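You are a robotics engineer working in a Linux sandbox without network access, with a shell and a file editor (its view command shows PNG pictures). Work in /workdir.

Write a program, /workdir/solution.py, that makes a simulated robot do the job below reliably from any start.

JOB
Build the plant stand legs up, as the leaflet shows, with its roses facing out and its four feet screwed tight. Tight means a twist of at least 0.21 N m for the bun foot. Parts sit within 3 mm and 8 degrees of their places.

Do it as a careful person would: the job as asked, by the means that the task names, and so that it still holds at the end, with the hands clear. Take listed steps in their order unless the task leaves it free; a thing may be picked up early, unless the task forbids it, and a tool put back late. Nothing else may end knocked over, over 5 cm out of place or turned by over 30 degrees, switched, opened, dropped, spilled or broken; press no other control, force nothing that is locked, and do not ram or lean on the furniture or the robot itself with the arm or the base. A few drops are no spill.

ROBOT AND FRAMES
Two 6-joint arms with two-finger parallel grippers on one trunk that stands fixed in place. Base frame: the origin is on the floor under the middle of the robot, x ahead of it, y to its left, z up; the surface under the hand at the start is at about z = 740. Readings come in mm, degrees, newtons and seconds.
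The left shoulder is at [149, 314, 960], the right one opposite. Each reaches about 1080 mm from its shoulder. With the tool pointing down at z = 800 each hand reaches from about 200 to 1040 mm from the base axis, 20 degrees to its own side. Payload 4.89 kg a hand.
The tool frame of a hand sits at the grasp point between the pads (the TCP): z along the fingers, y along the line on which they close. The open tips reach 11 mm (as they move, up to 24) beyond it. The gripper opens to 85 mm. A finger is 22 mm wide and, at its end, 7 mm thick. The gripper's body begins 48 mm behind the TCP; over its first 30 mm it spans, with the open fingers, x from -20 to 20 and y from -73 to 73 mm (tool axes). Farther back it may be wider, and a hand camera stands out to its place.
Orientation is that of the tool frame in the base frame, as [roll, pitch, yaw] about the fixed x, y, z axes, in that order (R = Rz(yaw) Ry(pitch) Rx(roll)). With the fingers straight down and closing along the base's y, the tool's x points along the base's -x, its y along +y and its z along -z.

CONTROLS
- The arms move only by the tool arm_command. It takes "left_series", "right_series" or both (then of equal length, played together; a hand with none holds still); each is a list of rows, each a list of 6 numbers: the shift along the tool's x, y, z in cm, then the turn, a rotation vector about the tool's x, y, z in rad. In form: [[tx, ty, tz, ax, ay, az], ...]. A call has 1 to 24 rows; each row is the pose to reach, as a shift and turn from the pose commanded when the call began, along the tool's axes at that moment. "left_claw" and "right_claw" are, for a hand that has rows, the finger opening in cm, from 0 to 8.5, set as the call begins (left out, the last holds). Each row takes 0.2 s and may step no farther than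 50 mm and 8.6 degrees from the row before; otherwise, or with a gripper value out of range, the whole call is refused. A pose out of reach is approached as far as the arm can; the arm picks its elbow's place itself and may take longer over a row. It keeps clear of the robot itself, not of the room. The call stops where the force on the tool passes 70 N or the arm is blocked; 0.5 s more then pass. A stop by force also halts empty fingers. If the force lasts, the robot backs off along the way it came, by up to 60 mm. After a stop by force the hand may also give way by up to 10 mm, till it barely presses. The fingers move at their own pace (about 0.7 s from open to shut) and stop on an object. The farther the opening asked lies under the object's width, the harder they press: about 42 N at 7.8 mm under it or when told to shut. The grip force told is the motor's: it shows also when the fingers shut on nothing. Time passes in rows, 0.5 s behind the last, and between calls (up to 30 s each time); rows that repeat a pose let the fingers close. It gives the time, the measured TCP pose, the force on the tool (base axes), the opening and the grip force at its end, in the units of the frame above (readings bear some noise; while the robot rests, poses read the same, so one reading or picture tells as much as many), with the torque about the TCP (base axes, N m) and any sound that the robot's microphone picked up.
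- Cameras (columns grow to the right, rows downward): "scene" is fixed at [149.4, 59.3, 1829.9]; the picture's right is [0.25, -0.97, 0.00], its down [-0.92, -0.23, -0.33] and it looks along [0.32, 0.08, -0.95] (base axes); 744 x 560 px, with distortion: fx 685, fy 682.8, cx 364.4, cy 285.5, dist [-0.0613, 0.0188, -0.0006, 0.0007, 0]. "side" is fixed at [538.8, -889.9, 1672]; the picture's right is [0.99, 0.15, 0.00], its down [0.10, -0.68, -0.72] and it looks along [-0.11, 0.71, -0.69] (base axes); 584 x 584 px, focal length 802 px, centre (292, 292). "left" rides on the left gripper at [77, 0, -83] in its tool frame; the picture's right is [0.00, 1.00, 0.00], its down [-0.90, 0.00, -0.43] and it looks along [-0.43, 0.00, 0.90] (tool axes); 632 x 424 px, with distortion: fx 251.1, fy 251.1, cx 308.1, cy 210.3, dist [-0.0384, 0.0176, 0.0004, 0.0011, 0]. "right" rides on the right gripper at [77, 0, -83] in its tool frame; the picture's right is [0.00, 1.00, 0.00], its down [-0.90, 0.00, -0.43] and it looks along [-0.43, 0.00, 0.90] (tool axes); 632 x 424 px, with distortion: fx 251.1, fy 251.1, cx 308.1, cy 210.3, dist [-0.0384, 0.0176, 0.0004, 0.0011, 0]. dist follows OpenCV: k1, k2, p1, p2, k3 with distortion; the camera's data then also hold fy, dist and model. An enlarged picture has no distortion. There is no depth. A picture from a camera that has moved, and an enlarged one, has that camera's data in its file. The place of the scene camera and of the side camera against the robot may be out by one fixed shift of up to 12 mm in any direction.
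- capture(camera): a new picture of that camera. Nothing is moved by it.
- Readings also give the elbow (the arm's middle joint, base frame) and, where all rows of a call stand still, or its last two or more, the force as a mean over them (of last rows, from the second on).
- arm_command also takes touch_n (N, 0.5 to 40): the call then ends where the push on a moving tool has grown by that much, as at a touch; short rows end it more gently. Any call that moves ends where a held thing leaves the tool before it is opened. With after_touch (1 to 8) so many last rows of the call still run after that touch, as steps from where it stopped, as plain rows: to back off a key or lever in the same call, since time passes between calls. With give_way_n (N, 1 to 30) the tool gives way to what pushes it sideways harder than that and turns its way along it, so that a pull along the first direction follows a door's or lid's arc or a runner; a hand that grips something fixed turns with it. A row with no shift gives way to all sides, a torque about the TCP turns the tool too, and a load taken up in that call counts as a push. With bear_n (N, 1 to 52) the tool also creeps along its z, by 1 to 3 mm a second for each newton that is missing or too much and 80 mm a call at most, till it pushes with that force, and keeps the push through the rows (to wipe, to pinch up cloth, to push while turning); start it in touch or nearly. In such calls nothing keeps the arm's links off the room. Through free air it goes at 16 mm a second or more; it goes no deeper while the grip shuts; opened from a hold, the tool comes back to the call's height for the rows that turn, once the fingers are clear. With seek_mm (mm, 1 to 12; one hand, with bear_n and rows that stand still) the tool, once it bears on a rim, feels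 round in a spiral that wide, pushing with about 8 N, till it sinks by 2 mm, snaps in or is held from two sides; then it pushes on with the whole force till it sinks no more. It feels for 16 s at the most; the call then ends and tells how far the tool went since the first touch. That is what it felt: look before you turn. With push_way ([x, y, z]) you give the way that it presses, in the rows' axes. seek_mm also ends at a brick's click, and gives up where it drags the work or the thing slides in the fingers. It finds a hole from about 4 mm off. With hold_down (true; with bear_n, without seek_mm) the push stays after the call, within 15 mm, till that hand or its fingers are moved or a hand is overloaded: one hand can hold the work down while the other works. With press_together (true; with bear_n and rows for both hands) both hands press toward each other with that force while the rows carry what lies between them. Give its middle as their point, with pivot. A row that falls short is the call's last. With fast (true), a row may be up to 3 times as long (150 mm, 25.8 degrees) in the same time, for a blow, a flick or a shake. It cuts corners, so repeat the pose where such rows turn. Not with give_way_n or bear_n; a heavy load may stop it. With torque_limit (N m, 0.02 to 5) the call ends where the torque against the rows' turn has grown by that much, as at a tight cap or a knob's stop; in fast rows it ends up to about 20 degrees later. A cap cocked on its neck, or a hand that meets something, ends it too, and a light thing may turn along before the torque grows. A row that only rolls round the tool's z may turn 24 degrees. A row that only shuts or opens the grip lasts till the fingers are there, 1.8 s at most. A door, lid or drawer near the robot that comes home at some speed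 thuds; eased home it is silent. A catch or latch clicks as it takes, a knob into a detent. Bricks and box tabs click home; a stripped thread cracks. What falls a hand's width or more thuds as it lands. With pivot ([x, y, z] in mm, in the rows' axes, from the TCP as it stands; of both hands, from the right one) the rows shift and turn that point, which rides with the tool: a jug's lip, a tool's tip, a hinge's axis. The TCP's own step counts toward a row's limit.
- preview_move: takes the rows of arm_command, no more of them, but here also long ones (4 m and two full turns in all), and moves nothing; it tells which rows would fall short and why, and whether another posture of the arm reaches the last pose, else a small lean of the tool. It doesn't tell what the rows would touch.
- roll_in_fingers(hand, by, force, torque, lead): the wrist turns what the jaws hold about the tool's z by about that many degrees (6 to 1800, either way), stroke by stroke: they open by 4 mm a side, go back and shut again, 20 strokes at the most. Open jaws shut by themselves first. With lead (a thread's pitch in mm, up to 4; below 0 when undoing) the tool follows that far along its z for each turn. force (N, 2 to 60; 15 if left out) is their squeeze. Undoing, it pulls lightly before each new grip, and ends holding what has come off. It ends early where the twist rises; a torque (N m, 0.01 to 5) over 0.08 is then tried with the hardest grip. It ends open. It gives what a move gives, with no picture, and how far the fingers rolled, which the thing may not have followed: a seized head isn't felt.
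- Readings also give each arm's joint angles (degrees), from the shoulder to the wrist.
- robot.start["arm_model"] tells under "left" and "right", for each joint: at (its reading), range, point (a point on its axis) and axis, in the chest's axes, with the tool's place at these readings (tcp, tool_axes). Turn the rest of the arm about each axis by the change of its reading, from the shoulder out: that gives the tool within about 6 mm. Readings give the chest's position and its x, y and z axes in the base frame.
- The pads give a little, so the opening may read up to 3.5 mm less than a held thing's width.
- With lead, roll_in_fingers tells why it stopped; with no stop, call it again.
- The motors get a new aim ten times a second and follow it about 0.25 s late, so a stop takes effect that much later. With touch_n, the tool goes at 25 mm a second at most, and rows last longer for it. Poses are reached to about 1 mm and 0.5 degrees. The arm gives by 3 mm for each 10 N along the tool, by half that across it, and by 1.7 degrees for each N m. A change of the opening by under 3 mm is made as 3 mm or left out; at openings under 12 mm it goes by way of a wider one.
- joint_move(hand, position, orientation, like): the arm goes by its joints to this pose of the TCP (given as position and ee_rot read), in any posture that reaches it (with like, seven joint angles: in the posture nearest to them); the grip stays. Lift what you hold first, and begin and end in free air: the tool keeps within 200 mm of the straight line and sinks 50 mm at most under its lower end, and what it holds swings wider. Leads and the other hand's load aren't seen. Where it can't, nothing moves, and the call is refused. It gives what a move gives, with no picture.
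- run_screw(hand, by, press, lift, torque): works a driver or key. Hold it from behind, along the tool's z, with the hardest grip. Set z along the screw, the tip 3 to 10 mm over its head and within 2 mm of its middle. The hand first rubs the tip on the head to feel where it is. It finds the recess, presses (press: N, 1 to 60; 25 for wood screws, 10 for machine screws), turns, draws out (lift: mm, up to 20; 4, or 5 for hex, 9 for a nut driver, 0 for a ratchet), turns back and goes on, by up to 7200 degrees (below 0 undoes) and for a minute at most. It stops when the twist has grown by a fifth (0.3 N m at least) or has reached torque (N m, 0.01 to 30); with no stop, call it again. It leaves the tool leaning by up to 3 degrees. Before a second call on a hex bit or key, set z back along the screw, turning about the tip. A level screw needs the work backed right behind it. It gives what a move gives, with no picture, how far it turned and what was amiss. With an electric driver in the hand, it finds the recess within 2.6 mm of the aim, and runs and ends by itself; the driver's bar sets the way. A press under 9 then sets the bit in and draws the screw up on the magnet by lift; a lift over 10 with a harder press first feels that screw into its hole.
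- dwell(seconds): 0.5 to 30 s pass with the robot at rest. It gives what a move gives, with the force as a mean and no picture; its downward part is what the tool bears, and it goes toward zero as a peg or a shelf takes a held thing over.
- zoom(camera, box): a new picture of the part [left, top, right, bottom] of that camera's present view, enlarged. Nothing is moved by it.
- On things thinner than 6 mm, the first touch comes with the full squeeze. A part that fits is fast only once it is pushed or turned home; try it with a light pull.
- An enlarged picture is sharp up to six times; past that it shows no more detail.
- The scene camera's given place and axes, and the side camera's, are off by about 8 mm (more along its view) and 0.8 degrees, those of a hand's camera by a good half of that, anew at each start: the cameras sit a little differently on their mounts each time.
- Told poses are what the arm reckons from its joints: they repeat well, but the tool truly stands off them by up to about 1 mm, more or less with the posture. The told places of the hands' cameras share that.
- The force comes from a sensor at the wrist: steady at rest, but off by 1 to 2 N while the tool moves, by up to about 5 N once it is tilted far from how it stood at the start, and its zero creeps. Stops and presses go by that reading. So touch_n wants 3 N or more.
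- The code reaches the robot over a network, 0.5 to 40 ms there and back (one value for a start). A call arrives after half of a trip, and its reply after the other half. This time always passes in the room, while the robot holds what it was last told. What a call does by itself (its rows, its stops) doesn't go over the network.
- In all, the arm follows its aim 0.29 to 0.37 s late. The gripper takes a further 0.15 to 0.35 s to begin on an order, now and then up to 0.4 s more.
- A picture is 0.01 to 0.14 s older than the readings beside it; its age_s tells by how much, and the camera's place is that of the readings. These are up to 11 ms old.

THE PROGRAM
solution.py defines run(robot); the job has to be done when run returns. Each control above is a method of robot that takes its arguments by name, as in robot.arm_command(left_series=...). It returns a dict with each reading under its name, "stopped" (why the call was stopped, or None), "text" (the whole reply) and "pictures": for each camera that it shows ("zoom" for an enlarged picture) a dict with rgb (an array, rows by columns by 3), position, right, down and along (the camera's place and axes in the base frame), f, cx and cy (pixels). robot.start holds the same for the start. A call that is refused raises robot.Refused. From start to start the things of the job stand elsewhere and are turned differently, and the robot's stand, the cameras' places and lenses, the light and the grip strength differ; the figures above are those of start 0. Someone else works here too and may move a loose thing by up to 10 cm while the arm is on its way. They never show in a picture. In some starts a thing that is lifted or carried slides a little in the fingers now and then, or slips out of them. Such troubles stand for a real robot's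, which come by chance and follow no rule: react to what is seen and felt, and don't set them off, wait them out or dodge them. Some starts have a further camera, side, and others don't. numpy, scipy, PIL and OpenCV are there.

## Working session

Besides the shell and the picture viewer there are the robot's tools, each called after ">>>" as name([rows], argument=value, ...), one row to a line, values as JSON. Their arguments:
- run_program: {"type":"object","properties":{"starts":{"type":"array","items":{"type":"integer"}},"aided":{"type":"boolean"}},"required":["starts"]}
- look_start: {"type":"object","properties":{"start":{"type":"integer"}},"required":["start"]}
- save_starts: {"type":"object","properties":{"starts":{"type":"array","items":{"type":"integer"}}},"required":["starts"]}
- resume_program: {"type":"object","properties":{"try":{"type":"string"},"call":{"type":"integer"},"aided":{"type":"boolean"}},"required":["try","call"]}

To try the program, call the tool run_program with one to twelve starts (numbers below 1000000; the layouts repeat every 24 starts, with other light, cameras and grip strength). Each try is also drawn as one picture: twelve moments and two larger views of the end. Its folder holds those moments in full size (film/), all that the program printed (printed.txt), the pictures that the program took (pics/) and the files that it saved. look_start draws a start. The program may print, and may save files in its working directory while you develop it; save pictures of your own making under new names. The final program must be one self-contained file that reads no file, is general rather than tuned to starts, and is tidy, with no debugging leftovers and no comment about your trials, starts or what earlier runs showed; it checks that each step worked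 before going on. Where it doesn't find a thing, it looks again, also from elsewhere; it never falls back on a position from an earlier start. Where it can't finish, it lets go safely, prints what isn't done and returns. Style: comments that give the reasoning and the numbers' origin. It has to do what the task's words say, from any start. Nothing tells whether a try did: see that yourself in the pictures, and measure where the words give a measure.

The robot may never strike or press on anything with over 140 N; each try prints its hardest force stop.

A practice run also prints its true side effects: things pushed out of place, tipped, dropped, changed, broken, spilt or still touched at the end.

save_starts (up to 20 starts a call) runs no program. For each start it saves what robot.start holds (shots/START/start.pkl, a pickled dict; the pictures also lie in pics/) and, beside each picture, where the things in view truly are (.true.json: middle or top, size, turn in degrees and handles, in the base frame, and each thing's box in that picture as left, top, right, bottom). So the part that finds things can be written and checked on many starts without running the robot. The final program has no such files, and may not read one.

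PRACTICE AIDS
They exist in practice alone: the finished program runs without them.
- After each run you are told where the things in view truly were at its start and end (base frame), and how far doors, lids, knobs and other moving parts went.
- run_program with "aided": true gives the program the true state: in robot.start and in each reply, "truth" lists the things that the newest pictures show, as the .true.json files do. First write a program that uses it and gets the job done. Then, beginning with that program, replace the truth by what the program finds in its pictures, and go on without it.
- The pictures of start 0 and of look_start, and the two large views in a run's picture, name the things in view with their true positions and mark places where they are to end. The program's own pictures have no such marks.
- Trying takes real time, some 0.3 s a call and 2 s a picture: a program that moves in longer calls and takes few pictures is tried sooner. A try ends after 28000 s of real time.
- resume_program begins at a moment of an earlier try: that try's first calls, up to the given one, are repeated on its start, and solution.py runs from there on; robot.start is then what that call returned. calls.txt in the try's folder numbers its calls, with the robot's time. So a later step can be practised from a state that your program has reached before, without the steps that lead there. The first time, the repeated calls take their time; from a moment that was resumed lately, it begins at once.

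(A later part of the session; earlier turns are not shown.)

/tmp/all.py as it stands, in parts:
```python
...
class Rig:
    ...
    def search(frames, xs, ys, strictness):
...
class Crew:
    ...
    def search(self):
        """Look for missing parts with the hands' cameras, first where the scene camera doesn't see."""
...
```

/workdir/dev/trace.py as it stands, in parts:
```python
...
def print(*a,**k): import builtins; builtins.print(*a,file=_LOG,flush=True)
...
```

```bash
cd /workdir; for s in 35 32; do echo == $s; cut -c1-250 runs/023_start$s/log.txt | tail; done; echo == 39; grep -v 'fit ' runs/023_start39/log.txt | sed 's/  */ /g' | cut -c1-190 | head -60
```

```text
== 35
   5 c3 TROUBLE the stand's top is not to be seen
the stand's top is not to be seen
Not done; still to go on: 4 x corner block, 4 x apron, 4 x leg, 1 x cross rail, 1 x cross rail, 4 x bun foot
   5 c3 end cpu 2
== 32
   8 c3 TROUBLE the stand's top is not to be seen
the stand's top is not to be seen
Not done; still to go on: 4 x corner block, 4 x apron, 4 x leg, 1 x cross rail, 1 x cross rail, 4 x bun foot
   8 c3 end cpu 3
== 39
 41 c22 calibrated [-1.1 -2.1 -0.3 0. -0.2 0.3] [ 3.5 4.8 -3.1 -0.7 0.1 -0. ] [ 1.5 0.2 10.8 -0.1 0.1 -0.2] stand [736.8 198. 741.4] 84.35
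 56 c33 survey missing {} clutter 5 top[79] lea[61] boa[76] rac[38] blo[92, 96, 74, 92] apr[87, 88, 88, 66] leg[77, 81, 77, 77] rai[76, 75] foo[100, 95, 100, 100]
 116 c33 PICK corner block [940. 448. 762.] left lean 8 cost 0.0
 133 c41 sight False slip 0.0 0.0 | true-taken [ 8.3 -0.1 60.4] true-est [ 8.3 -0.1 60.4] tilt true 0 est 0.2 taken 0.2
 133 c41 set down at [ 581. -183. 741.]
 139 c43 sight False slip 0.0 0.0 | true-taken [183.3 703.7 35.5] true-est [183.3 703.7 35.5] tilt true 0 est 0.1 taken 0.1
 148 c50 PICK corner block [ 581. -183. 761.] left lean -20 cost 0.8
 156 c58 held 0.78 [-0. -0. 0. -0.]
 156 c58 sight True slip 0.0 0.0 | true-taken [-0.6 -0.7 1.7] true-est [-0.6 -0.7 1.7] tilt true 0 est 0.2 taken 0.2
 161 c60 held 0.94 [0. 0. 0. 0.]
 161 c60 sight True C slip 1.0 0.3 | true-taken [-1.2 -1.1 1.5] true-est [-1.8 -0.3 1.9] tilt true 0 est 0.3 taken 0.1
 170 c71 mouth True -8.0 [ 0.3 -0.4 0.8] 
 177 c75 held 0.99 [-1.1 0.2 3. -3.2]
 177 c75 sight True slip 2.7 3.2 | true-taken [-0.9 -0.4 3.3] true-est [0.3 0.2 0.6] tilt true 2 est 3.1 taken 0.1
 177 c75 down 0.0 0.0 [ 0.2 -0.7 0.7]
 182 c80 PICK corner block [648. 422. 761.] left lean -20 cost 1.1
 191 c88 held 0.93 [ -9.5 0.9 30. -13.7]
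 191 c88 sight True slip 31.5 13.7 | true-taken [-26.2 -21.5 46.5] true-est [-13.9 -22.4 16.2] tilt true 59 est 14.1 taken 0.5
 191 c88 TROUBLE the corner block has slid in the fingers
the corner block has slid in the fingers
 192 c89 STOP stopped in row 1 (left hand): the held thing left the tool; the commanded pose is now the measured one
 201 c100 survey missing {} clutter 4 top[79] lea[61] boa[76] rac[38] blo[74, 92, 84] apr[87, 88, 88, 66] leg[77, 81, 77, 77] rai[76, 75] foo[100, 95, 100, 100]
 202 c100 PICK corner block [562. 229. 761.] left lean -20 cost 0.9
 210 c108 held 0.98 [0. 0. 0. 0.]
 210 c108 sight True slip 0.0 0.0 | true-taken [-0.7 -1.1 1.1] true-est [-0.7 -1.1 1.1] tilt true 0 est 0.0 taken 0.0
 213 c109 STOP stopped in row 12 (left hand): the held thing left the tool; the commanded pose is now the measured one
 213 c109 SOUND heard: thud
 213 c109 TROUBLE the left arm stopped on its way: stopped in row 12 (left hand): the held thing left the tool; the commanded pose is now the measured one
the left arm stopped on its way: stopped in row 12 (left hand): the held thing left the tool; the commanded pose is now the measured one
 291 c162 survey missing {'corner block': 1} clutter 5 top[79] lea[61] boa[76] rac[38] blo[92, 84] apr[87, 88, 88, 66] leg[77, 81, 77, 77] rai[76, 75] foo[100, 95, 100, 100]
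 292 c162 PICK corner block [588. 173. 761.] left lean -20 cost 1.0
 302 c170 held 0.99 [0. 0. 0. 0.]
 302 c170 sight True slip 0.0 0.0 | true-taken [-1.1 -0.3 1. ] true-est [-1.1 -0.3 1. ] tilt true 1 est 0.4 taken 0.4
 308 c172 held 0.93 [ 0. -0. 0. 0.]
 308 c172 sight True C slip 1.2 0.5 | true-taken [-2.3 -0.1 1.7] true-est [-1.3 0.6 1.8] tilt true 0 est 0.2 taken 0.3
 314 c177 mouth True -8.2 [ 0.9 -1.4 1.1] 
 321 c180 down 0.0 0.3 [-0.2 0.6 5.4]
 345 c185 PICK corner block [598. 410. 757.] left lean 88 cost 0.0
 357 c192 sight False slip 0.0 0.0 | true-taken [-1.9 -0.8 61.4] true-est [-1.9 -0.8 61.4] tilt true 90 est 89.9 taken 89.9
 357 c192 set down at [547. 201. 757.]
 363 c194 sight False slip 0.0 0.0 | true-taken [159.3 126.8 66.8] true-est [159.3 126.8 66.8] tilt true 90 est 89.8 taken 89.8
 370 c201 PICK corner block [565. 207. 757.] left lean -20 cost 2.2
 373 c203 PICK corner block [567. 210. 757.] left lean -20 cost 2.2
 380 c211 held 0.96 [ 0. 0. -0. -0.]
 380 c211 sight True slip 0.0 0.0 | true-taken [ 1.4 -0.3 -0.9] true-est [ 1.4 -0.3 -0.9] tilt true 90 est 89.8 taken 89.8
 386 c214 held 0.92 [-0. -0. -0. 0.]
 386 c214 sight True C slip 3.2 1.9 | true-taken [ 0.6 -0.7 3.4] true-est [-0.7 -0.3 0.6] tilt true 178 est 2.0 taken 0.1
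 394 c225 mouth True -8.0 [-0.3 -0.6 0.7] 
 397 c226 STOP stopped in row 21 (left hand): the held thing left the tool; the commanded pose is now the measured one
 397 c226 TROUBLE the corner block has slipped out of the fingers
the corner block has slipped out of the fingers
 408 c230 STOP stopped in row 18 (left hand): the held thing left the tool; the commanded pose is now the measured one
 408 c230 SOUND heard: thud, thud, thud, thud
 408 c230 TROUBLE the left arm stopped on its way: stopped in row 18 (left hand): the held thing left the tool; the commanded pose is now the measured one
the left arm stopped on its way: stopped in row 18 (left hand): the held thing left the tool; the commanded pose is now the measured one
 471 c281 survey missing {'corner block': 2} clutter 5 top[79] lea[61] boa[76] rac[38] blo[] apr[87, 88, 88, 66] leg[77, 81, 77, 77] rai[76, 75] foo[100, 95, 100, 100]
 471 c281 TROUBLE a corner block is not to be found
a corner block is not to be found
 535 c333 survey missing {'corner block': 2} clutter 5 top[79] lea[61] boa[76] rac[38] blo[] apr[87, 88, 88, 66] leg[77, 81, 77, 77] rai[76, 75] foo[100, 95, 100, 100]
 535 c333 TROUBLE a corner block is not to be found
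```

```bash
cd /workdir; echo == 42; grep -v 'fit ' runs/023_start42/log.txt | sed 's/  */ /g' | cut -c1-190 | head -50
```

```text
== 42
 56 c24 calibrated [-1.5 3.2 -7.2 -0.2 -0.1 0.4] [ 5.6 -5.4 8.4 -0.3 0.3 -0.2] [-7.5 4. 17.5 0.6 -0.3 -0.3] stand [707.1 186.6 740.9] 4.04
 75 c36 survey missing {} clutter 0 top[82] lea[63] boa[65] rac[46] blo[77, 97, 90, 97] apr[87, 86, 83, 84] leg[83, 76, 85, 79] rai[77, 77] foo[92, 91, 93, 100]
 83 c36 PICK corner block [528. 110. 761.] left lean -20 cost 0.7
 96 c45 held 0.99 [-5.6 -0.7 19.6 -8.5]
 96 c45 sight True slip 20.5 8.5 | true-taken [-8.1 0.1 16.8] true-est [-0.5 0.8 -3. ] tilt true 19 est 8.5 taken 0.0
 96 c45 TROUBLE the corner block has slid in the fingers
the corner block has slid in the fingers
 98 c48 set down at [531. 126. 741.]
 100 c50 held 0.99 [ 0. 0. 0. -0.]
 100 c50 sight True slip 20.5 8.5 | true-taken [-7.6 -0.8 16. ] true-est [-0.1 -0. -3.8] tilt true 11 est 0.0 taken 8.5
 116 c68 survey missing {} clutter 0 top[82] lea[63] boa[65] rac[46] blo[77, 90, 97, 98] apr[87, 86, 83, 84] leg[83, 76, 85, 79] rai[77, 77] foo[92, 91, 93, 100]
 118 c68 PICK corner block [535. 121. 761.] left lean -20 cost 0.7
 129 c77 held 0.93 [0. 0. 0. 0.]
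 129 c77 sight True slip 0.0 0.0 | true-taken [ 1. -0.7 1.3] true-est [ 1. -0.7 1.3] tilt true 0 est 0.1 taken 0.1
 133 c79 held 0.92 [0. 0. 0. 0.]
 133 c79 sight True C slip 1.7 0.4 | true-taken [ 1.2 -0.2 1.8] true-est [-0.1 0.8 1.7] tilt true 1 est 0.5 taken 0.3
 145 c90 mouth True -8.2 [-0.4 0.6 -1.1] 
 153 c93 down 0.0 0.5 [-1.1 0. 4. ]
 157 c98 PICK corner block [541. 287. 761.] left lean -20 cost 0.8
 165 c106 held 0.95 [-0. 0. 0. -0.]
 165 c106 sight True slip 0.0 0.0 | true-taken [-0.6 0.5 0.3] true-est [-0.6 0.5 0.3] tilt true 0 est 0.1 taken 0.1
 171 c108 held 0.90 [0. 0. 0. 0.]
 171 c108 sight True C slip 1.6 0.3 | true-taken [0.1 0.1 0.4] true-est [0.7 1.2 1.3] tilt true 0 est 0.2 taken 0.1
 182 c119 mouth True -8.3 [-0.6 0.4 -0.6] 
 184 c120 STOP stopped in row 15 (left hand): the held thing left the tool; the commanded pose is now the measured one
 184 c120 SOUND heard: thud
 184 c120 TROUBLE the corner block has slipped out of the fingers
the corner block has slipped out of the fingers
 273 c154 STOP stopped in row 21 (left hand): the held thing left the tool; the commanded pose is now the measured one
 273 c154 TROUBLE the left arm stopped on its way: stopped in row 21 (left hand): the held thing left the tool; the commanded pose is now the measured one
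the left arm stopped on its way: stopped in row 21 (left hand): the held thing left the tool; the commanded pose is now the measured one
 356 c202 survey missing {'corner block': 1} clutter 5 top[82] lea[63] boa[65] rac[39] blo[90, 76] apr[81, 90, 67, 59] leg[76, 79, 70, 62] rai[77, 78] foo[92, 93, 100, 66]
 357 c202 PICK corner block [558. 374. 761.] left lean -20 cost 0.7
 365 c210 held 0.85 [ 0. -0. -0. -0.]
 365 c210 sight True slip 0.0 0.0 | true-taken [ 1.1 -0.4 0.9] true-est [ 1.1 -0.4 0.9] tilt true 0 est 0.0 taken 0.0
 370 c212 held 0.96 [ 0. 0. 0. -0.]
 370 c212 sight True C slip 1.7 0.6 | true-taken [0.7 0.3 0.5] true-est [-0.8 0.5 -0.2] tilt true 1 est 0.3 taken 0.1
 371 c214 TROUBLE the stand is no longer where it was
the stand is no longer where it was
 388 c226 survey missing {} clutter 2 top[82] lea[63] boa[65] rac[39] blo[90, 60] apr[81, 90, 67, 59] leg[76, 79, 70, 62] rai[77, 78] foo[92, 93, 100, 66]
 388 c226 set down at [530. 127. 741.]
 392 c228 held 0.99 [-0. 0. 0. 0.]
 392 c228 sight True slip 1.7 0.6 | true-taken [ 0.9 -0.3 0.7] true-est [-0.6 -0.2 -0. ] tilt true 1 est 0.5 taken 0.2
 399 c235 PICK corner block [530. 126. 761.] left lean -20 cost 0.9
 408 c243 held 0.79 [ 0. 0. 0. -0.]
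 408 c243 sight True slip 0.0 0.0 | true-taken [1. 0.1 0.9] true-est [1. 0.1 0.9] tilt true 0 est 0.2 taken 0.2
 413 c245 held 0.97 [ 0. 0. 0. -0.]
 413 c245 sight True C slip 1.4 0.3 | true-taken [1.1 0. 0.8] true-est [0. 0.9 0.9] tilt true 0 est 0.1 taken 0.2
 415 c247 TROUBLE the stand is no longer where it was
the stand is no longer where it was
```

```bash
cd /workdir; cat > dev/brief.py <<'EOF'
import sys,glob,re
for d in sorted(glob.glob(f'/workdir/runs/{sys.argv[1]}*'),key=lambda d:int(d.split('start')[1])):
    if len(sys.argv)>2 and d.split('start')[1] not in sys.argv[2:]: continue
    print('==',d.split('/')[-1]); last=''; n=0; prev=''
    for l in open(d+'/log.txt'):
        l=re.sub(r' +',' ',l.strip())
        if 'PICK' in l: last=' '.join(l.split()[1:2]+l.split()[3:]); continue
        odd=any(k in l for k in ('TROUBLE','STOP','SOUND','set down','Error','Not done','end cpu','mouth False','NOTE','is built')) or ('survey' in l and '{}' not in l)
        if 'torque asked' in l: odd=False
        m=re.search(r'held ([\d.]+)',l)
        if m: odd=float(m[1])<0.55
        m=re.search(r'slip ([\d.]+) ([\d.]+)',l)
        if m:
            odd=max(float(m[1]),float(m[2]))>4 and m[0]!=prev; prev=m[0]
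            t=re.search(r'true-est \[(.*?)\]',l)
            if t and 'sight True' in l: odd=odd or max(abs(float(x)) for x in t[1].split())>4.5
        m=re.search(r'down [\d.]+ ([-\d.]+)',l)
        if m: odd=float(m[1])>2.5
        m=re.search(r'proud ([-\d.]+)',l)
        if m: odd=abs(float(m[1]))>1.8
        if odd:
            n+=1
            if n>int(__import__('os').environ.get('N',40)): break
            if last: print('  >',last); last=''
            l=re.sub(r'^\d+ ','',l).replace('; the commanded pose is now the measured one','').replace('stopped in ','')
            print('   ',re.sub(r' (clutter \d+) .*',r' \1',l)[:150])
EOF
N=45 python3 dev/brief.py 023 24 26 43 37 31 41 30 45
```

```text
== 023_start24
  > c35 bun foot [619. 436. 752.] left lean -6 cost 0.0
    c42 set down at [ 639. -222. 739.]
  > c51 corner block [245. 28. 759.] left lean -20 cost 0.6
    c105 TROUBLE the corner block sticks above its seat
    c108 set down at [ 294. -279. 739.]
  > c177 corner block [268. 513. 759.] right lean -20 cost 1.3
    c187 STOP row 6 (right hand): the held thing left the tool
    c187 TROUBLE the right hand stopped: row 6 (right hand): the held thing left the tool
  > c203 corner block [269. 503. 759.] right lean -20 cost 1.4
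    c215 sight True slip 3.5 4.4 | true-taken [-3. 0.4 3. ] true-est [-1.3 0.1 -0.7] tilt true 4 est 4.3 taken 0.1
    c215 TROUBLE the left arm finds no way to a resting pose
    c231 set down at [ 309. -279. 739.]
  > c241 corner block [ 309. -279. 759.] right lean -20 cost 0.6
    c249 sight True slip 14.0 6.2 | true-taken [-5.8 -0.1 13. ] true-est [ 0. -1.4 -0.3] tilt true 6 est 6.0 taken 0.2
    c249 TROUBLE the corner block has slid in the fingers
    c252 set down at [ 309. -279. 739.]
  > c288 corner block [470. 532. 759.] left lean -30 cost 1.2
    c303 TROUBLE the stand is no longer where it was
    c316 set down at [ 309. -279. 739.]
  > c443 apron [444. -10. 765.] left lean 0 cost 0.3
    c451 sight True slip 4.2 3.7 | true-taken [-0.9 0.2 -0.1] true-est [-4. 0.3 2.1] tilt true 2 est 3.5 taken 0.2
    c451 TROUBLE the apron has slid in the fingers
    c454 set down at [ 294. -294. 739.]
  > c553 leg [267. 371. 787.] right lean 0 cost 0.0
    c562 TROUBLE the left arm finds no way to a resting pose
    c575 set down at [283. 336. 739.]
  > c585 leg [466. 321. 796.] right lean 0 cost 0.0
    c585 TROUBLE the left arm finds no way to a resting pose
  > c658 leg [382. 488. 787.] right lean 20 cost 0.6
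    c658 TROUBLE the left arm finds no way to a resting pose
  > c668 leg [382. 488. 787.] right lean 20 cost 0.6
    c677 TROUBLE the left arm finds no way to a resting pose
    c691 set down at [284. 516. 739.]
  > c701 leg [284. 516. 787.] right lean 20 cost 0.6
    c709 TROUBLE the left arm finds no way to a resting pose
    c722 set down at [284. 516. 739.]
    c723 TROUBLE the right arm stopped on its way: fell short
    c736 set down at [284. 516. 739.]
    c736 TROUBLE the left arm finds no way to a resting pose
    c747 set down at [284. 516. 739.]
    c751 sight True slip 6.4 1.4 | true-taken [-0.8 0. 4.9] true-est [-0.6 -1.1 -1.6] tilt true 1 est 1.2 taken 0.3
  > c758 leg [284. 516. 787.] right lean 20 cost 0.6
    c767 TROUBLE the left arm finds no way to a resting pose
    c780 set down at [283. 336. 739.]
  > c790 leg [283. 336. 787.] right lean 0 cost 0.0
    c798 TROUBLE the left arm finds no way to a resting pose
    c812 set down at [283. 336. 739.]
  > c822 leg [283. 336. 787.] right lean 0 cost 0.0
    c830 TROUBLE the left arm finds no way to a resting pose
    c843 set down at [283. 336. 739.]
  > c853 leg [283. 336. 787.] right lean 0 cost 0.0
    c862 TROUBLE the left arm finds no way to a resting pose
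    c875 set down at [283. 336. 739.]
  > c886 leg [283. 336. 787.] right lean 0 cost 0.0
    c894 TROUBLE the left arm finds no way to a resting pose
    c898 TROUBLE the right arm stopped on its way: fell short
    c901 TROUBLE the right arm stopped on its way: fell short
    c903 set down at [283. 336. 739.]
    Not done; still to go on: 2 x leg, 1 x cross rail, 1 x cross rail, 4 x bun foot
    c916 end cpu 133
== 023_start26
  > c115 corner block [1038. -285. 760.] right lean -30 cost 4.5
    c130 TROUBLE the stand is no longer where it was
    c142 set down at [ 342. -664. 740.]
  > c180 apron [ 534. -383. 760.] right lean 0 cost 0.2
    c205 mouth False -7.7 [-0.6 0.1 0.4] [ -3.1 -16.7 -0.5]
  > c282 apron [ 587. -622. 766.] right lean 0 cost 0.4
    c310 mouth False -3.3 [ 0.3 -1.2 0. ]
  > c623 bun foot [ 839. -238. 753.] right lean 0 cost 0.1
    c631 sight True slip 0.0 0.0 | true-taken [ 286.8 -147.7 -103. ] true-est [ 286.8 -147.7 -103. ] tilt true 0 est 0.1 taken 0.1
    c633 sight True C slip 1.5 1.4 | true-taken [202.8 -29.7 57.2] true-est [202.8 -30.7 58.2] tilt true 0 est 1.6 taken 0.1
  > c652 bun foot [1012. -415. 753.] right lean 20 cost 4.4
    c656 TROUBLE the right hand stopped: fell short
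  > c668 bun foot [1012. -415. 753.] right lean 20 cost 4.1
    c673 TROUBLE the right hand stopped: fell short
  > c685 bun foot [1012. -415. 753.] right lean 20 cost 4.1
    c690 TROUBLE the right hand stopped: fell short
  > c702 bun foot [1012. -415. 753.] right lean 20 cost 4.1
    c707 TROUBLE the right hand stopped: fell short
  > c719 bun foot [1012. -415. 753.] right lean 20 cost 4.1
    c724 TROUBLE the right hand stopped: fell short
  > c736 bun foot [1012. -415. 753.] right lean 20 cost 4.1
    c741 TROUBLE the right hand stopped: fell short
  > c753 bun foot [1012. -415. 753.] right lean 20 cost 4.1
    c758 TROUBLE the right hand stopped: fell short
  > c770 bun foot [1012. -415. 753.] right lean 20 cost 4.2
    c775 TROUBLE the right hand stopped: fell short
  > c787 bun foot [1012. -415. 753.] right lean 20 cost 4.3
    c792 TROUBLE the right hand stopped: fell short
  > c804 bun foot [1012. -415. 753.] right lean 20 cost 4.2
    c809 TROUBLE the right hand stopped: fell short
  > c821 bun foot [1012. -415. 753.] right lean 20 cost 4.1
    c826 TROUBLE the right hand stopped: fell short
    Not done; still to go on: 2 x bun foot
    c829 end cpu 70
== 023_start30
  > c34 corner block [962. 614. 760.] left lean 11 cost 0.0
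    c42 set down at [580. -39. 740.]
  > c407 leg [701. 709. 787.] left lean 32 cost 1.2
    c416 held 0.53 [-0. -0. 0. 0.]
  > c437 leg [767. 674. 754.] left lean 120 cost 1.2
    c446 set down at [592. 559. 756.]
  > c455 leg [639. 561. 754.] left lean 45 cost 1.5
    c465 STOP row 6 (left hand): the held thing left the tool
    c465 SOUND heard: thud
    c465 TROUBLE the left arm stopped on its way: row 6 (left hand): the held thing left the tool
  > c477 leg [665. 632. 754.] left lean 120 cost 1.7
    c485 set down at [594. 575. 756.]
  > c494 leg [639. 561. 754.] left lean 45 cost 1.8
    c502 STOP row 8 (left hand): the held thing left the tool
    c502 TROUBLE the left hand stopped: row 8 (left hand): the held thing left the tool
  > c588 cross rail [721. -75. 746.] left lean -180 cost 0.2
    c627 NOTE bear 6 {} sank 5.8 [ 0.5 -2.5 4.5]
  > c631 bun foot [584. 474. 753.] left lean 0 cost 0.1
    c639 sight True slip 0.0 0.0 | true-taken [-285.5 214.2 58.7] true-est [-285.5 214.2 58.7] tilt true 0 est 0.2 taken 0.2
    c641 sight True C slip 0.9 1.4 | true-taken [-44.4 362.7 221.3] true-est [-44.4 363.2 222. ] tilt true 0 est 1.3 taken 0.2
  > c664 bun foot [867. 689. 753.] left lean 32 cost 1.1
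    c672 set down at [850. 6. 740.]
    c675 sight True slip 5.4 5.0 | true-taken [ 2.8 1.4 -8. ] true-est [ 2.2 1.6 -2.5] tilt true 10 est 4.9 taken 0.2
  > c711 bun foot [622. 662. 753.] left lean 20 cost 0.7
    c719 sight True slip 1.2 1.1 | true-taken [ 14.2 -215. -114.5] true-est [ 14.8 -214.3 -115.3] tilt true 0 est 1.0 taken 0.1
    c719 set down at [790. 6. 740.]
    c722 sight True slip 1.2 1.1 | true-taken [ 241.3 347.7 -194.6] true-est [ 242. 348.3 -195.4] tilt true 0 est 0.1 taken 1.0
  > c729 bun foot [790. 6. 753.] left lean 0 cost 0.0
    c737 sight True slip 0.0 0.0 | true-taken [ 292.7 348.9 -101.4] true-est [ 292.7 348.9 -101.4] tilt true 0 est 0.2 taken 0.2
    c739 sight True C slip 1.1 0.8 | true-taken [-109.4 137.3 57.2] true-est [-110.1 137.9 57.7] tilt true 0 est 0.4 taken 0.4
  > c762 bun foot [556. 659. 753.] left lean 20 cost 0.7
    c771 sight True slip 0.0 0.0 | true-taken [ -43.9 -240.5 -94. ] true-est [ -43.9 -240.5 -94. ] tilt true 0 est 0.1 taken 0.1
    c771 set down at [790. 6. 740.]
    c774 sight True slip 0.0 0.0 | true-taken [ 238.4 349.7 -195.8] true-est [ 238.4 349.7 -195.8] tilt true 0 est 0.3 taken 0.3
  > c781 bun foot [790. 6. 753.] left lean 0 cost 0.0
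    c789 sight True slip 0.0 0.0 | true-taken [ 294.9 346.6 -105.1] true-est [ 294.9 346.6 -105.1] tilt true 0 est 0.2 taken 0.2
    c791 sight True C slip 1.2 0.8 | true-taken [95.7 67.5 56.7] true-est [94.6 67.6 56.9] tilt true 0 est 0.7 taken 0.2
    The stand is built and its feet are tight.
    c815 end cpu 80
== 023_start31
  > c37 leg [1107. -293. 788.] right lean 37 cost 0.0
    c47 set down at [ 689. -795. 740.]
  > c430 leg [1043. -234. 788.] right lean 32 cost 1.0
    c442 held 0.45 [0. 0. 0. 0.]
  > c506 cross rail [ 396. -616. 746.] right lean -180 cost 1.1
    c508 TROUBLE the cross rail is no longer where it was
  > c520 cross rail [ 428. -659. 746.] right lean -180 cost 0.2
    c534 sight True C slip 3.0 2.9 | true-taken [-0.2 -0.5 -1.5] true-est [-0.4 0. -5.8] tilt true 180 est 3.1 taken 0.2
    c563 NOTE bear 6 {} sank 5.0 [-0.5 -1.7 4.8]
  > c567 bun foot [787. -69. 753.] right lean 0 cost 0.1
    c576 sight True slip 0.0 0.0 | true-taken [ -97. -183.2 60.3] true-est [ -97. -183.2 60.3] tilt true 0 est 0.0 taken 0.0
    c578 sight True C slip 1.3 0.9 | true-taken [-80.5 195.8 218.6] true-est [-81.6 195.3 219.3] tilt true 0 est 0.8 taken 0.1
  > c601 bun foot [ 763. -126. 753.] right lean 0 cost 0.1
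    c609 sight True slip 0.0 0.0 | true-taken [-145.2 -141.6 60.2] true-est [-145.2 -141.6 60.2] tilt true 0 est 0.1 taken 0.1
    c611 sight True C slip 1.2 1.2 | true-taken [-320.5 202.3 220.3] true-est [-320.8 201.7 221.2] tilt true 0 est 1.2 taken 0.0
  > c634 bun foot [ 955. -187. 753.] right lean 20 cost 0.8
    c642 set down at [ 849. -127. 740.]
  > c684 bun foot [ 983. -113. 753.] right lean 20 cost 0.7
    c692 sight True slip 1.6 1.3 | true-taken [ 222.4 -45.7 -191.4] true-est [ 223.4 -46.9 -191.7] tilt true 0 est 1.4 taken 0.1
    c692 set down at [ 849. -127. 740.]
    c694 sight True slip 1.4 1.1 | true-taken [ 86.5 -119.4 -139.2] true-est [ 87.7 -120.1 -139.6] tilt true 0 est 0.2 taken 1.1
    c700 TROUBLE the right hand stopped: fell short
  > c712 bun foot [ 849. -127. 753.] right lean 0 cost 0.0
    c722 sight True slip 0.0 0.0 | true-taken [ 128.5 -122.9 -103.7] true-est [ 128.5 -122.9 -103.7] tilt true 0 est 0.3 taken 0.3
    c724 sight True C slip 0.7 1.4 | true-taken [ 51.7 155.8 58.4] true-est [ 51.6 155.4 59. ] tilt true 0 est 1.4 taken 0.3
    The stand is built and its feet are tight.
    c750 end cpu 78
== 023_start37
  > c32 leg [1034. -323. 788.] right lean 20 cost 0.7
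    c41 set down at [ 647. -891. 740.]
  > c51 bun foot [1069. -393. 753.] right lean -36 cost 0.0
    c56 TROUBLE the right hand stopped: fell short
    c58 TROUBLE the right arm stopped on its way: fell short
  > c68 bun foot [1069. -394. 754.] right lean -34 cost 0.0
    c76 set down at [ 562. -806. 740.]
  > c85 corner block [ 540. -366. 760.] right lean -20 cost 0.7
    c93 TROUBLE the fingers shut to 0 mm on the corner block
  > c548 cross rail [ 404. -722. 746.] right lean -180 cost 0.1
    c576 mouth False -10.2 [ 0.4 0.4 -1. ] [ 3.2 -15.9 1.3]
    c601 mouth False -9.5 [-0.6 0. -0.5] [ 4.9 -13.4 -0.5]
  > c638 bun foot [ 562. -806. 753.] right lean 0 cost 0.0
    c646 sight True slip 0.0 0.0 | true-taken [130. 571.8 62.1] true-est [130. 571.8 62.1] tilt true 0 est 0.2 taken 0.2
    c648 sight True C slip 0.7 1.2 | true-taken [-207.1 227.3 220.6] true-est [-207.2 227.7 221.2] tilt true 0 est 1.2 taken 0.1
  > c671 bun foot [ 796. -137. 754.] right lean 0 cost 0.1
    c679 sight True slip 0.0 0.0 | true-taken [ 23.6 -166.1 60.3] true-est [ 23.6 -166.1 60.3] tilt true 0 est 0.2 taken 0.2
    c681 sight True C slip 1.1 0.7 | true-taken [-11.8 163.6 221.7] true-est [-11.7 164.3 222.6] tilt true 0 est 0.9 taken 0.3
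    c683 TROUBLE the stand is no longer where it was
    c695 set down at [ 796. -170. 741.]
    c698 sight True slip 1.1 0.7 | true-taken [ -12.4 -136.8 61.6] true-est [ -12.2 -136.1 62.5] tilt true 0 est 0.3 taken 0.5
  > c705 bun foot [ 796. -170. 754.] right lean 0 cost 0.0
    c713 sight True slip 0.0 0.0 | true-taken [ -11. -136.6 60.5] true-est [ -11. -136.6 60.5] tilt true 0 est 0.2 taken 0.2
    c715 sight True C slip 1.3 0.6 | true-taken [ -2.7 157.8 221. ] true-est [ -3.4 157.9 222.1] tilt true 0 est 0.6 taken 0.3
  > c771 bun foot [ 970. -232. 754.] right lean 20 cost 0.7
    c779 sight True slip 0.0 0.0 | true-taken [ 281.5 -265.6 -212.3] true-est [ 281.5 -265.6 -212.3] tilt true 0 est 0.0 taken 0.0
    c779 set down at [ 775. -212. 740.]
    c781 sight True slip 0.0 0.0 | true-taken [ 111.5 -336.1 -148.2] true-est [ 111.5 -336.1 -148.2] tilt true 0 est 0.1 taken 0.1
  > c788 bun foot [ 775. -212. 754.] right lean 0 cost 0.0
    c796 sight True slip 0.0 0.0 | true-taken [ 155.5 -335.9 -102. ] true-est [ 155.5 -335.9 -102. ] tilt true 0 est 0.1 taken 0.1
    c798 sight True C slip 0.6 1.2 | true-taken [ 31.5 -160.1 59.6] true-est [ 31.9 -160.1 59.9] tilt true 0 est 1.3 taken 0.4
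    The stand is built and its feet are tight.
    c822 end cpu 77
== 023_start41
  > c64 corner block [600. 319. 760.] left lean -20 cost 3.4
    c72 sight True slip 3.4 6.3 | true-taken [-0.6 0. 0.2] true-est [ 3.3 0.6 -2. ] tilt true 0 est 6.5 taken 0.2
  > c94 corner block [833. 530. 760.] left lean -30 cost 1.5
    c107 TROUBLE the stand is no longer where it was
    c116 set down at [ 582. -248. 740.]
  > c156 corner block [923. 522. 760.] left lean -29 cost 0.0
    c163 set down at [ 582. -248. 740.]
  > c202 apron [558. 104. 760.] left lean 0 cost 0.2
    c233 mouth False -8.4 [-0.9 -0.1 -0.3] [ -5. -16.2 -1.1]
  > c561 cross rail [ 766. -189. 746.] left lean -180 cost 2.7
    c602 NOTE bear 6 {} sank 5.9 [-0.8 -2.2 4.3]
  > c639 bun foot [769. 488. 754.] left lean 20 cost 0.8
    c647 sight True slip 0.0 0.0 | true-taken [ 308.4 -128.6 -223.7] true-est [ 308.4 -128.6 -223.7] tilt true 0 est 0.3 taken 0.3
    c647 set down at [582. 112. 740.]
    c649 sight True slip 0.0 0.0 | true-taken [-133.3 51.5 -60.8] true-est [-133.3 51.5 -60.8] tilt true 0 est 0.1 taken 0.1
  > c656 bun foot [582. 112. 754.] left lean 0 cost 0.1
    c664 sight True slip 0.0 0.0 | true-taken [-105.3 52.6 -101.3] true-est [-105.3 52.6 -101.3] tilt true 0 est 0.4 taken 0.4
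    c666 sight True C slip 0.6 0.1 | true-taken [ 105.7 -134.9 57.3] true-est [ 105.5 -134.9 57.9] tilt true 0 est 0.3 taken 0.4
  > c689 bun foot [690. 508. 754.] left lean 32 cost 1.1
    c697 sight True slip 0.0 0.0 | true-taken [ 196. -274.4 -242.3] true-est [ 196. -274.4 -242.3] tilt true 0 est 0.1 taken 0.1
    c697 set down at [657. 367. 740.]
    c699 sight True slip 0.0 0.0 | true-taken [ -87.8 -262.7 -65.8] true-est [ -87.8 -262.7 -65.8] tilt true 0 est 0.1 taken 0.1
  > c706 bun foot [657. 367. 754.] left lean 0 cost 0.0
    c714 sight True slip 0.0 0.0 | true-taken [ -41.1 -263. -103.3] true-est [ -41.1 -263. -103.3] tilt true 0 est 0.2 taken 0.2
    c716 sight True C slip 0.5 0.9 | true-taken [ 110. -130.6 56.5] true-est [ 110.3 -130.8 56.6] tilt true 0 est 1.2 taken 0.3
  > c739 bun foot [588. 545. 754.] left lean -32 cost 1.4
    c747 sight True slip 0.0 0.0 | true-taken [-329. -32.7 -327. ] true-est [-329. -32.7 -327. ] tilt true 0 est 0.1 taken 0.1
    c747 set down at [582. 307. 740.]
    c749 sight True slip 0.0 0.0 | true-taken [ -23.7 -213.1 -136.1] true-est [ -23.7 -213.1 -136.1] tilt true 0 est 0.1 taken 0.1
  > c756 bun foot [582. 307. 754.] left lean 0 cost 0.1
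    c764 sight True slip 0.0 0.0 | true-taken [-172.5 -156.9 -101.9] true-est [-172.5 -156.9 -101.9] tilt true 0 est 0.2 taken 0.2
    c766 sight True C slip 0.1 0.8 | true-taken [-73.2 -85.2 57.7] true-est [-73.2 -85.2 57.9] tilt true 0 est 0.6 taken 0.1
    The stand is built and its feet are tight.
    c792 end cpu 77
== 023_start43
  > c60 corner block [898. 445. 761.] left lean -20 cost 1.0
    c81 mouth False -1.2 [ 0.5 1.4 -0.7]
  > c133 corner block [760. 556. 761.] left lean -40 cost 1.9
    c143 set down at [ 654. -275. 741.]
  > c312 apron [ 800. -258. 760.] right lean 0 cost 0.1
    c322 set down at [ 594. -274. 741.]
  > c578 bun foot [543. 234. 754.] left lean 0 cost 0.1
    c586 sight True slip 0.0 0.0 | true-taken [ 0.5 301.4 60.9] true-est [ 0.5 301.4 60.9] tilt true 0 est 0.0 taken 0.0
    c588 sight True C slip 1.3 1.0 | true-taken [325. 192.5 220.3] true-est [325.3 193.3 221.1] tilt true 0 est 0.8 taken 0.4
  > c611 bun foot [726. 495. 754.] left lean -20 cost 1.0
    c619 sight True slip 0.0 0.0 | true-taken [ 7.7 -51.4 67.3] true-est [ 7.7 -51.4 67.3] tilt true 0 est 0.2 taken 0.2
    c619 set down at [ 594. -154. 741.]
    c622 sight True slip 3.0 2.6 | true-taken [400.9 493.6 211.2] true-est [402.8 494.5 209.1] tilt true 0 est 2.5 taken 0.1
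  > c629 bun foot [ 594. -154. 754.] left lean 0 cost 0.1
    c637 sight True slip 0.0 0.0 | true-taken [441.6 497.7 60.4] true-est [441.6 497.7 60.4] tilt true 0 est 0.1 taken 0.1
    c639 sight True C slip 1.0 0.8 | true-taken [109. 336.1 221.9] true-est [109.1 336.4 222.8] tilt true 0 est 0.9 taken 0.1
  > c662 bun foot [665. 509. 754.] left lean 20 cost 1.3
    c671 set down at [ 714. -155. 741.]
  > c714 bun foot [550. 502. 754.] left lean 20 cost 0.7
    c722 sight True slip 0.0 0.0 | true-taken [ -20.4 -324. -101.1] true-est [ -20.4 -324. -101.1] tilt true 0 est 0.1 taken 0.1
    c722 set down at [ 594. -154. 741.]
    c725 sight True slip 1.2 1.2 | true-taken [ 107.8 439.5 -147. ] true-est [ 108.7 440.2 -147.5] tilt true 0 est 1.5 taken 0.3
  > c732 bun foot [ 594. -154. 754.] left lean 0 cost 0.0
    c740 sight True slip 0.0 0.0 | true-taken [ 147.5 440. -100.2] true-est [ 147.5 440. -100.2] tilt true 0 est 0.3 taken 0.3
    c742 sight True C slip 1.5 1.2 | true-taken [-127.1 112.3 58.2] true-est [-127.3 113.1 59.4] tilt true 0 est 1.1 taken 0.1
    The stand is built and its feet are tight.
    c766 end cpu 66
== 023_start45
  > c97 corner block [324. 526. 761.] left lean -20 cost 2.2
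    c105 sight True slip 2.5 4.3 | true-taken [0.4 0.9 1.1] true-est [ 3.1 -0.3 -0.3] tilt true 0 est 4.1 taken 0.3
  > c126 corner block [339. 273. 761.] right lean 0 cost 0.3
    c136 set down at [632. -94. 741.]
  > c145 corner block [632. -94. 761.] right lean -20 cost 1.1
    c169 mouth False 2.1 [-0.3 1.5 0.4]
  > c185 apron [305. 23. 761.] right lean 0 cost 0.2
    c226 proud -2.0
  > c473 cross rail [390. -75. 747.] right lean 0 cost 0.2
    c513 proud -2.1
  > c516 cross rail [ 401. -157. 747.] right lean -180 cost 0.1
    c553 proud -2.6
  > c556 bun foot [618. 573. 755.] left lean 32 cost 1.0
    c567 sight True slip 0.0 0.0 | true-taken [128.2 74.9 -7.5] true-est [128.2 74.9 -7.5] tilt true 0 est 0.2 taken 0.2
    c567 set down at [ 542. -124. 741.]
    c570 sight True slip 0.0 0.0 | true-taken [ 500.5 419.2 -242. ] true-est [ 500.5 419.2 -242. ] tilt true 0 est 0.2 taken 0.2
  > c577 bun foot [ 542. -124. 754.] left lean 0 cost 0.1
    c585 sight True slip 0.0 0.0 | true-taken [555.4 413.8 60.9] true-est [555.4 413.8 60.9] tilt true 0 est 0.0 taken 0.0
    c587 sight True C slip 1.0 0.8 | true-taken [310.5 213.6 223.3] true-est [310.7 212.9 223.9] tilt true 0 est 0.5 taken 0.4
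    c608 proud -1.9
  > c610 bun foot [484. 567. 755.] left lean -20 cost 1.0
    c618 set down at [587. -79. 741.]
  > c661 bun foot [416. 549. 755.] left lean -20 cost 0.9
    c669 sight True slip 0.0 0.0 | true-taken [-158.5 -318.2 -165. ] true-est [-158.5 -318.2 -165. ] tilt true 0 est 0.2 taken 0.2
    c669 set down at [587. -79. 741.]
    c672 sight True slip 0.0 0.0 | true-taken [324.7 57.6 7.6] true-est [324.7 57.6 7.6] tilt true 0 est 0.3 taken 0.3
  > c679 bun foot [587. -79. 754.] left lean 0 cost 0.0
    c687 sight True slip 0.0 0.0 | true-taken [ 308.8 59.8 -100.1] true-est [ 308.8 59.8 -100.1] tilt true 0 est 0.4 taken 0.4
    c689 sight True C slip 2.1 1.4 | true-taken [199.8 8. 60.2] true-est [200.1 8.1 62.2] tilt true 0 est 1.3 taken 0.8
  > c712 bun foot [365. 606. 755.] left lean -135 cost 2.9
    c715 TROUBLE the bun foot is no longer where it was
  > c739 bun foot [365. 604. 755.] left lean 20 cost 3.5
    c748 sight True slip 0.0 0.0 | true-taken [ 370.8 14.7 -245.1] true-est [ 370.8 14.7 -245.1] tilt true 0 est 0.4 taken 0.4
    c748 set down at [497. -94. 741.]
    c751 sight True slip 0.0 0.0 | true-taken [ 213.7 103.6 -186.4] true-est [ 213.7 103.6 -186.4] tilt true 0 est 0.1 taken 0.1
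  > c758 bun foot [497. -94. 754.] left lean 0 cost 0.0
    c766 sight True slip 0.0 0.0 | true-taken [ 265.9 101.3 -100.9] true-est [ 265.9 101.3 -100.9] tilt true 0 est 0.1 taken 0.1
    c768 sight True C slip 1.8 0.7 | true-taken [-73.1 -86.1 58.9] true-est [-72.6 -87.1 60.4] tilt true 0 est 0.4 taken 0.3
    c789 proud -2.1
    The stand is built and its feet are tight.
    c792 end cpu 83
```

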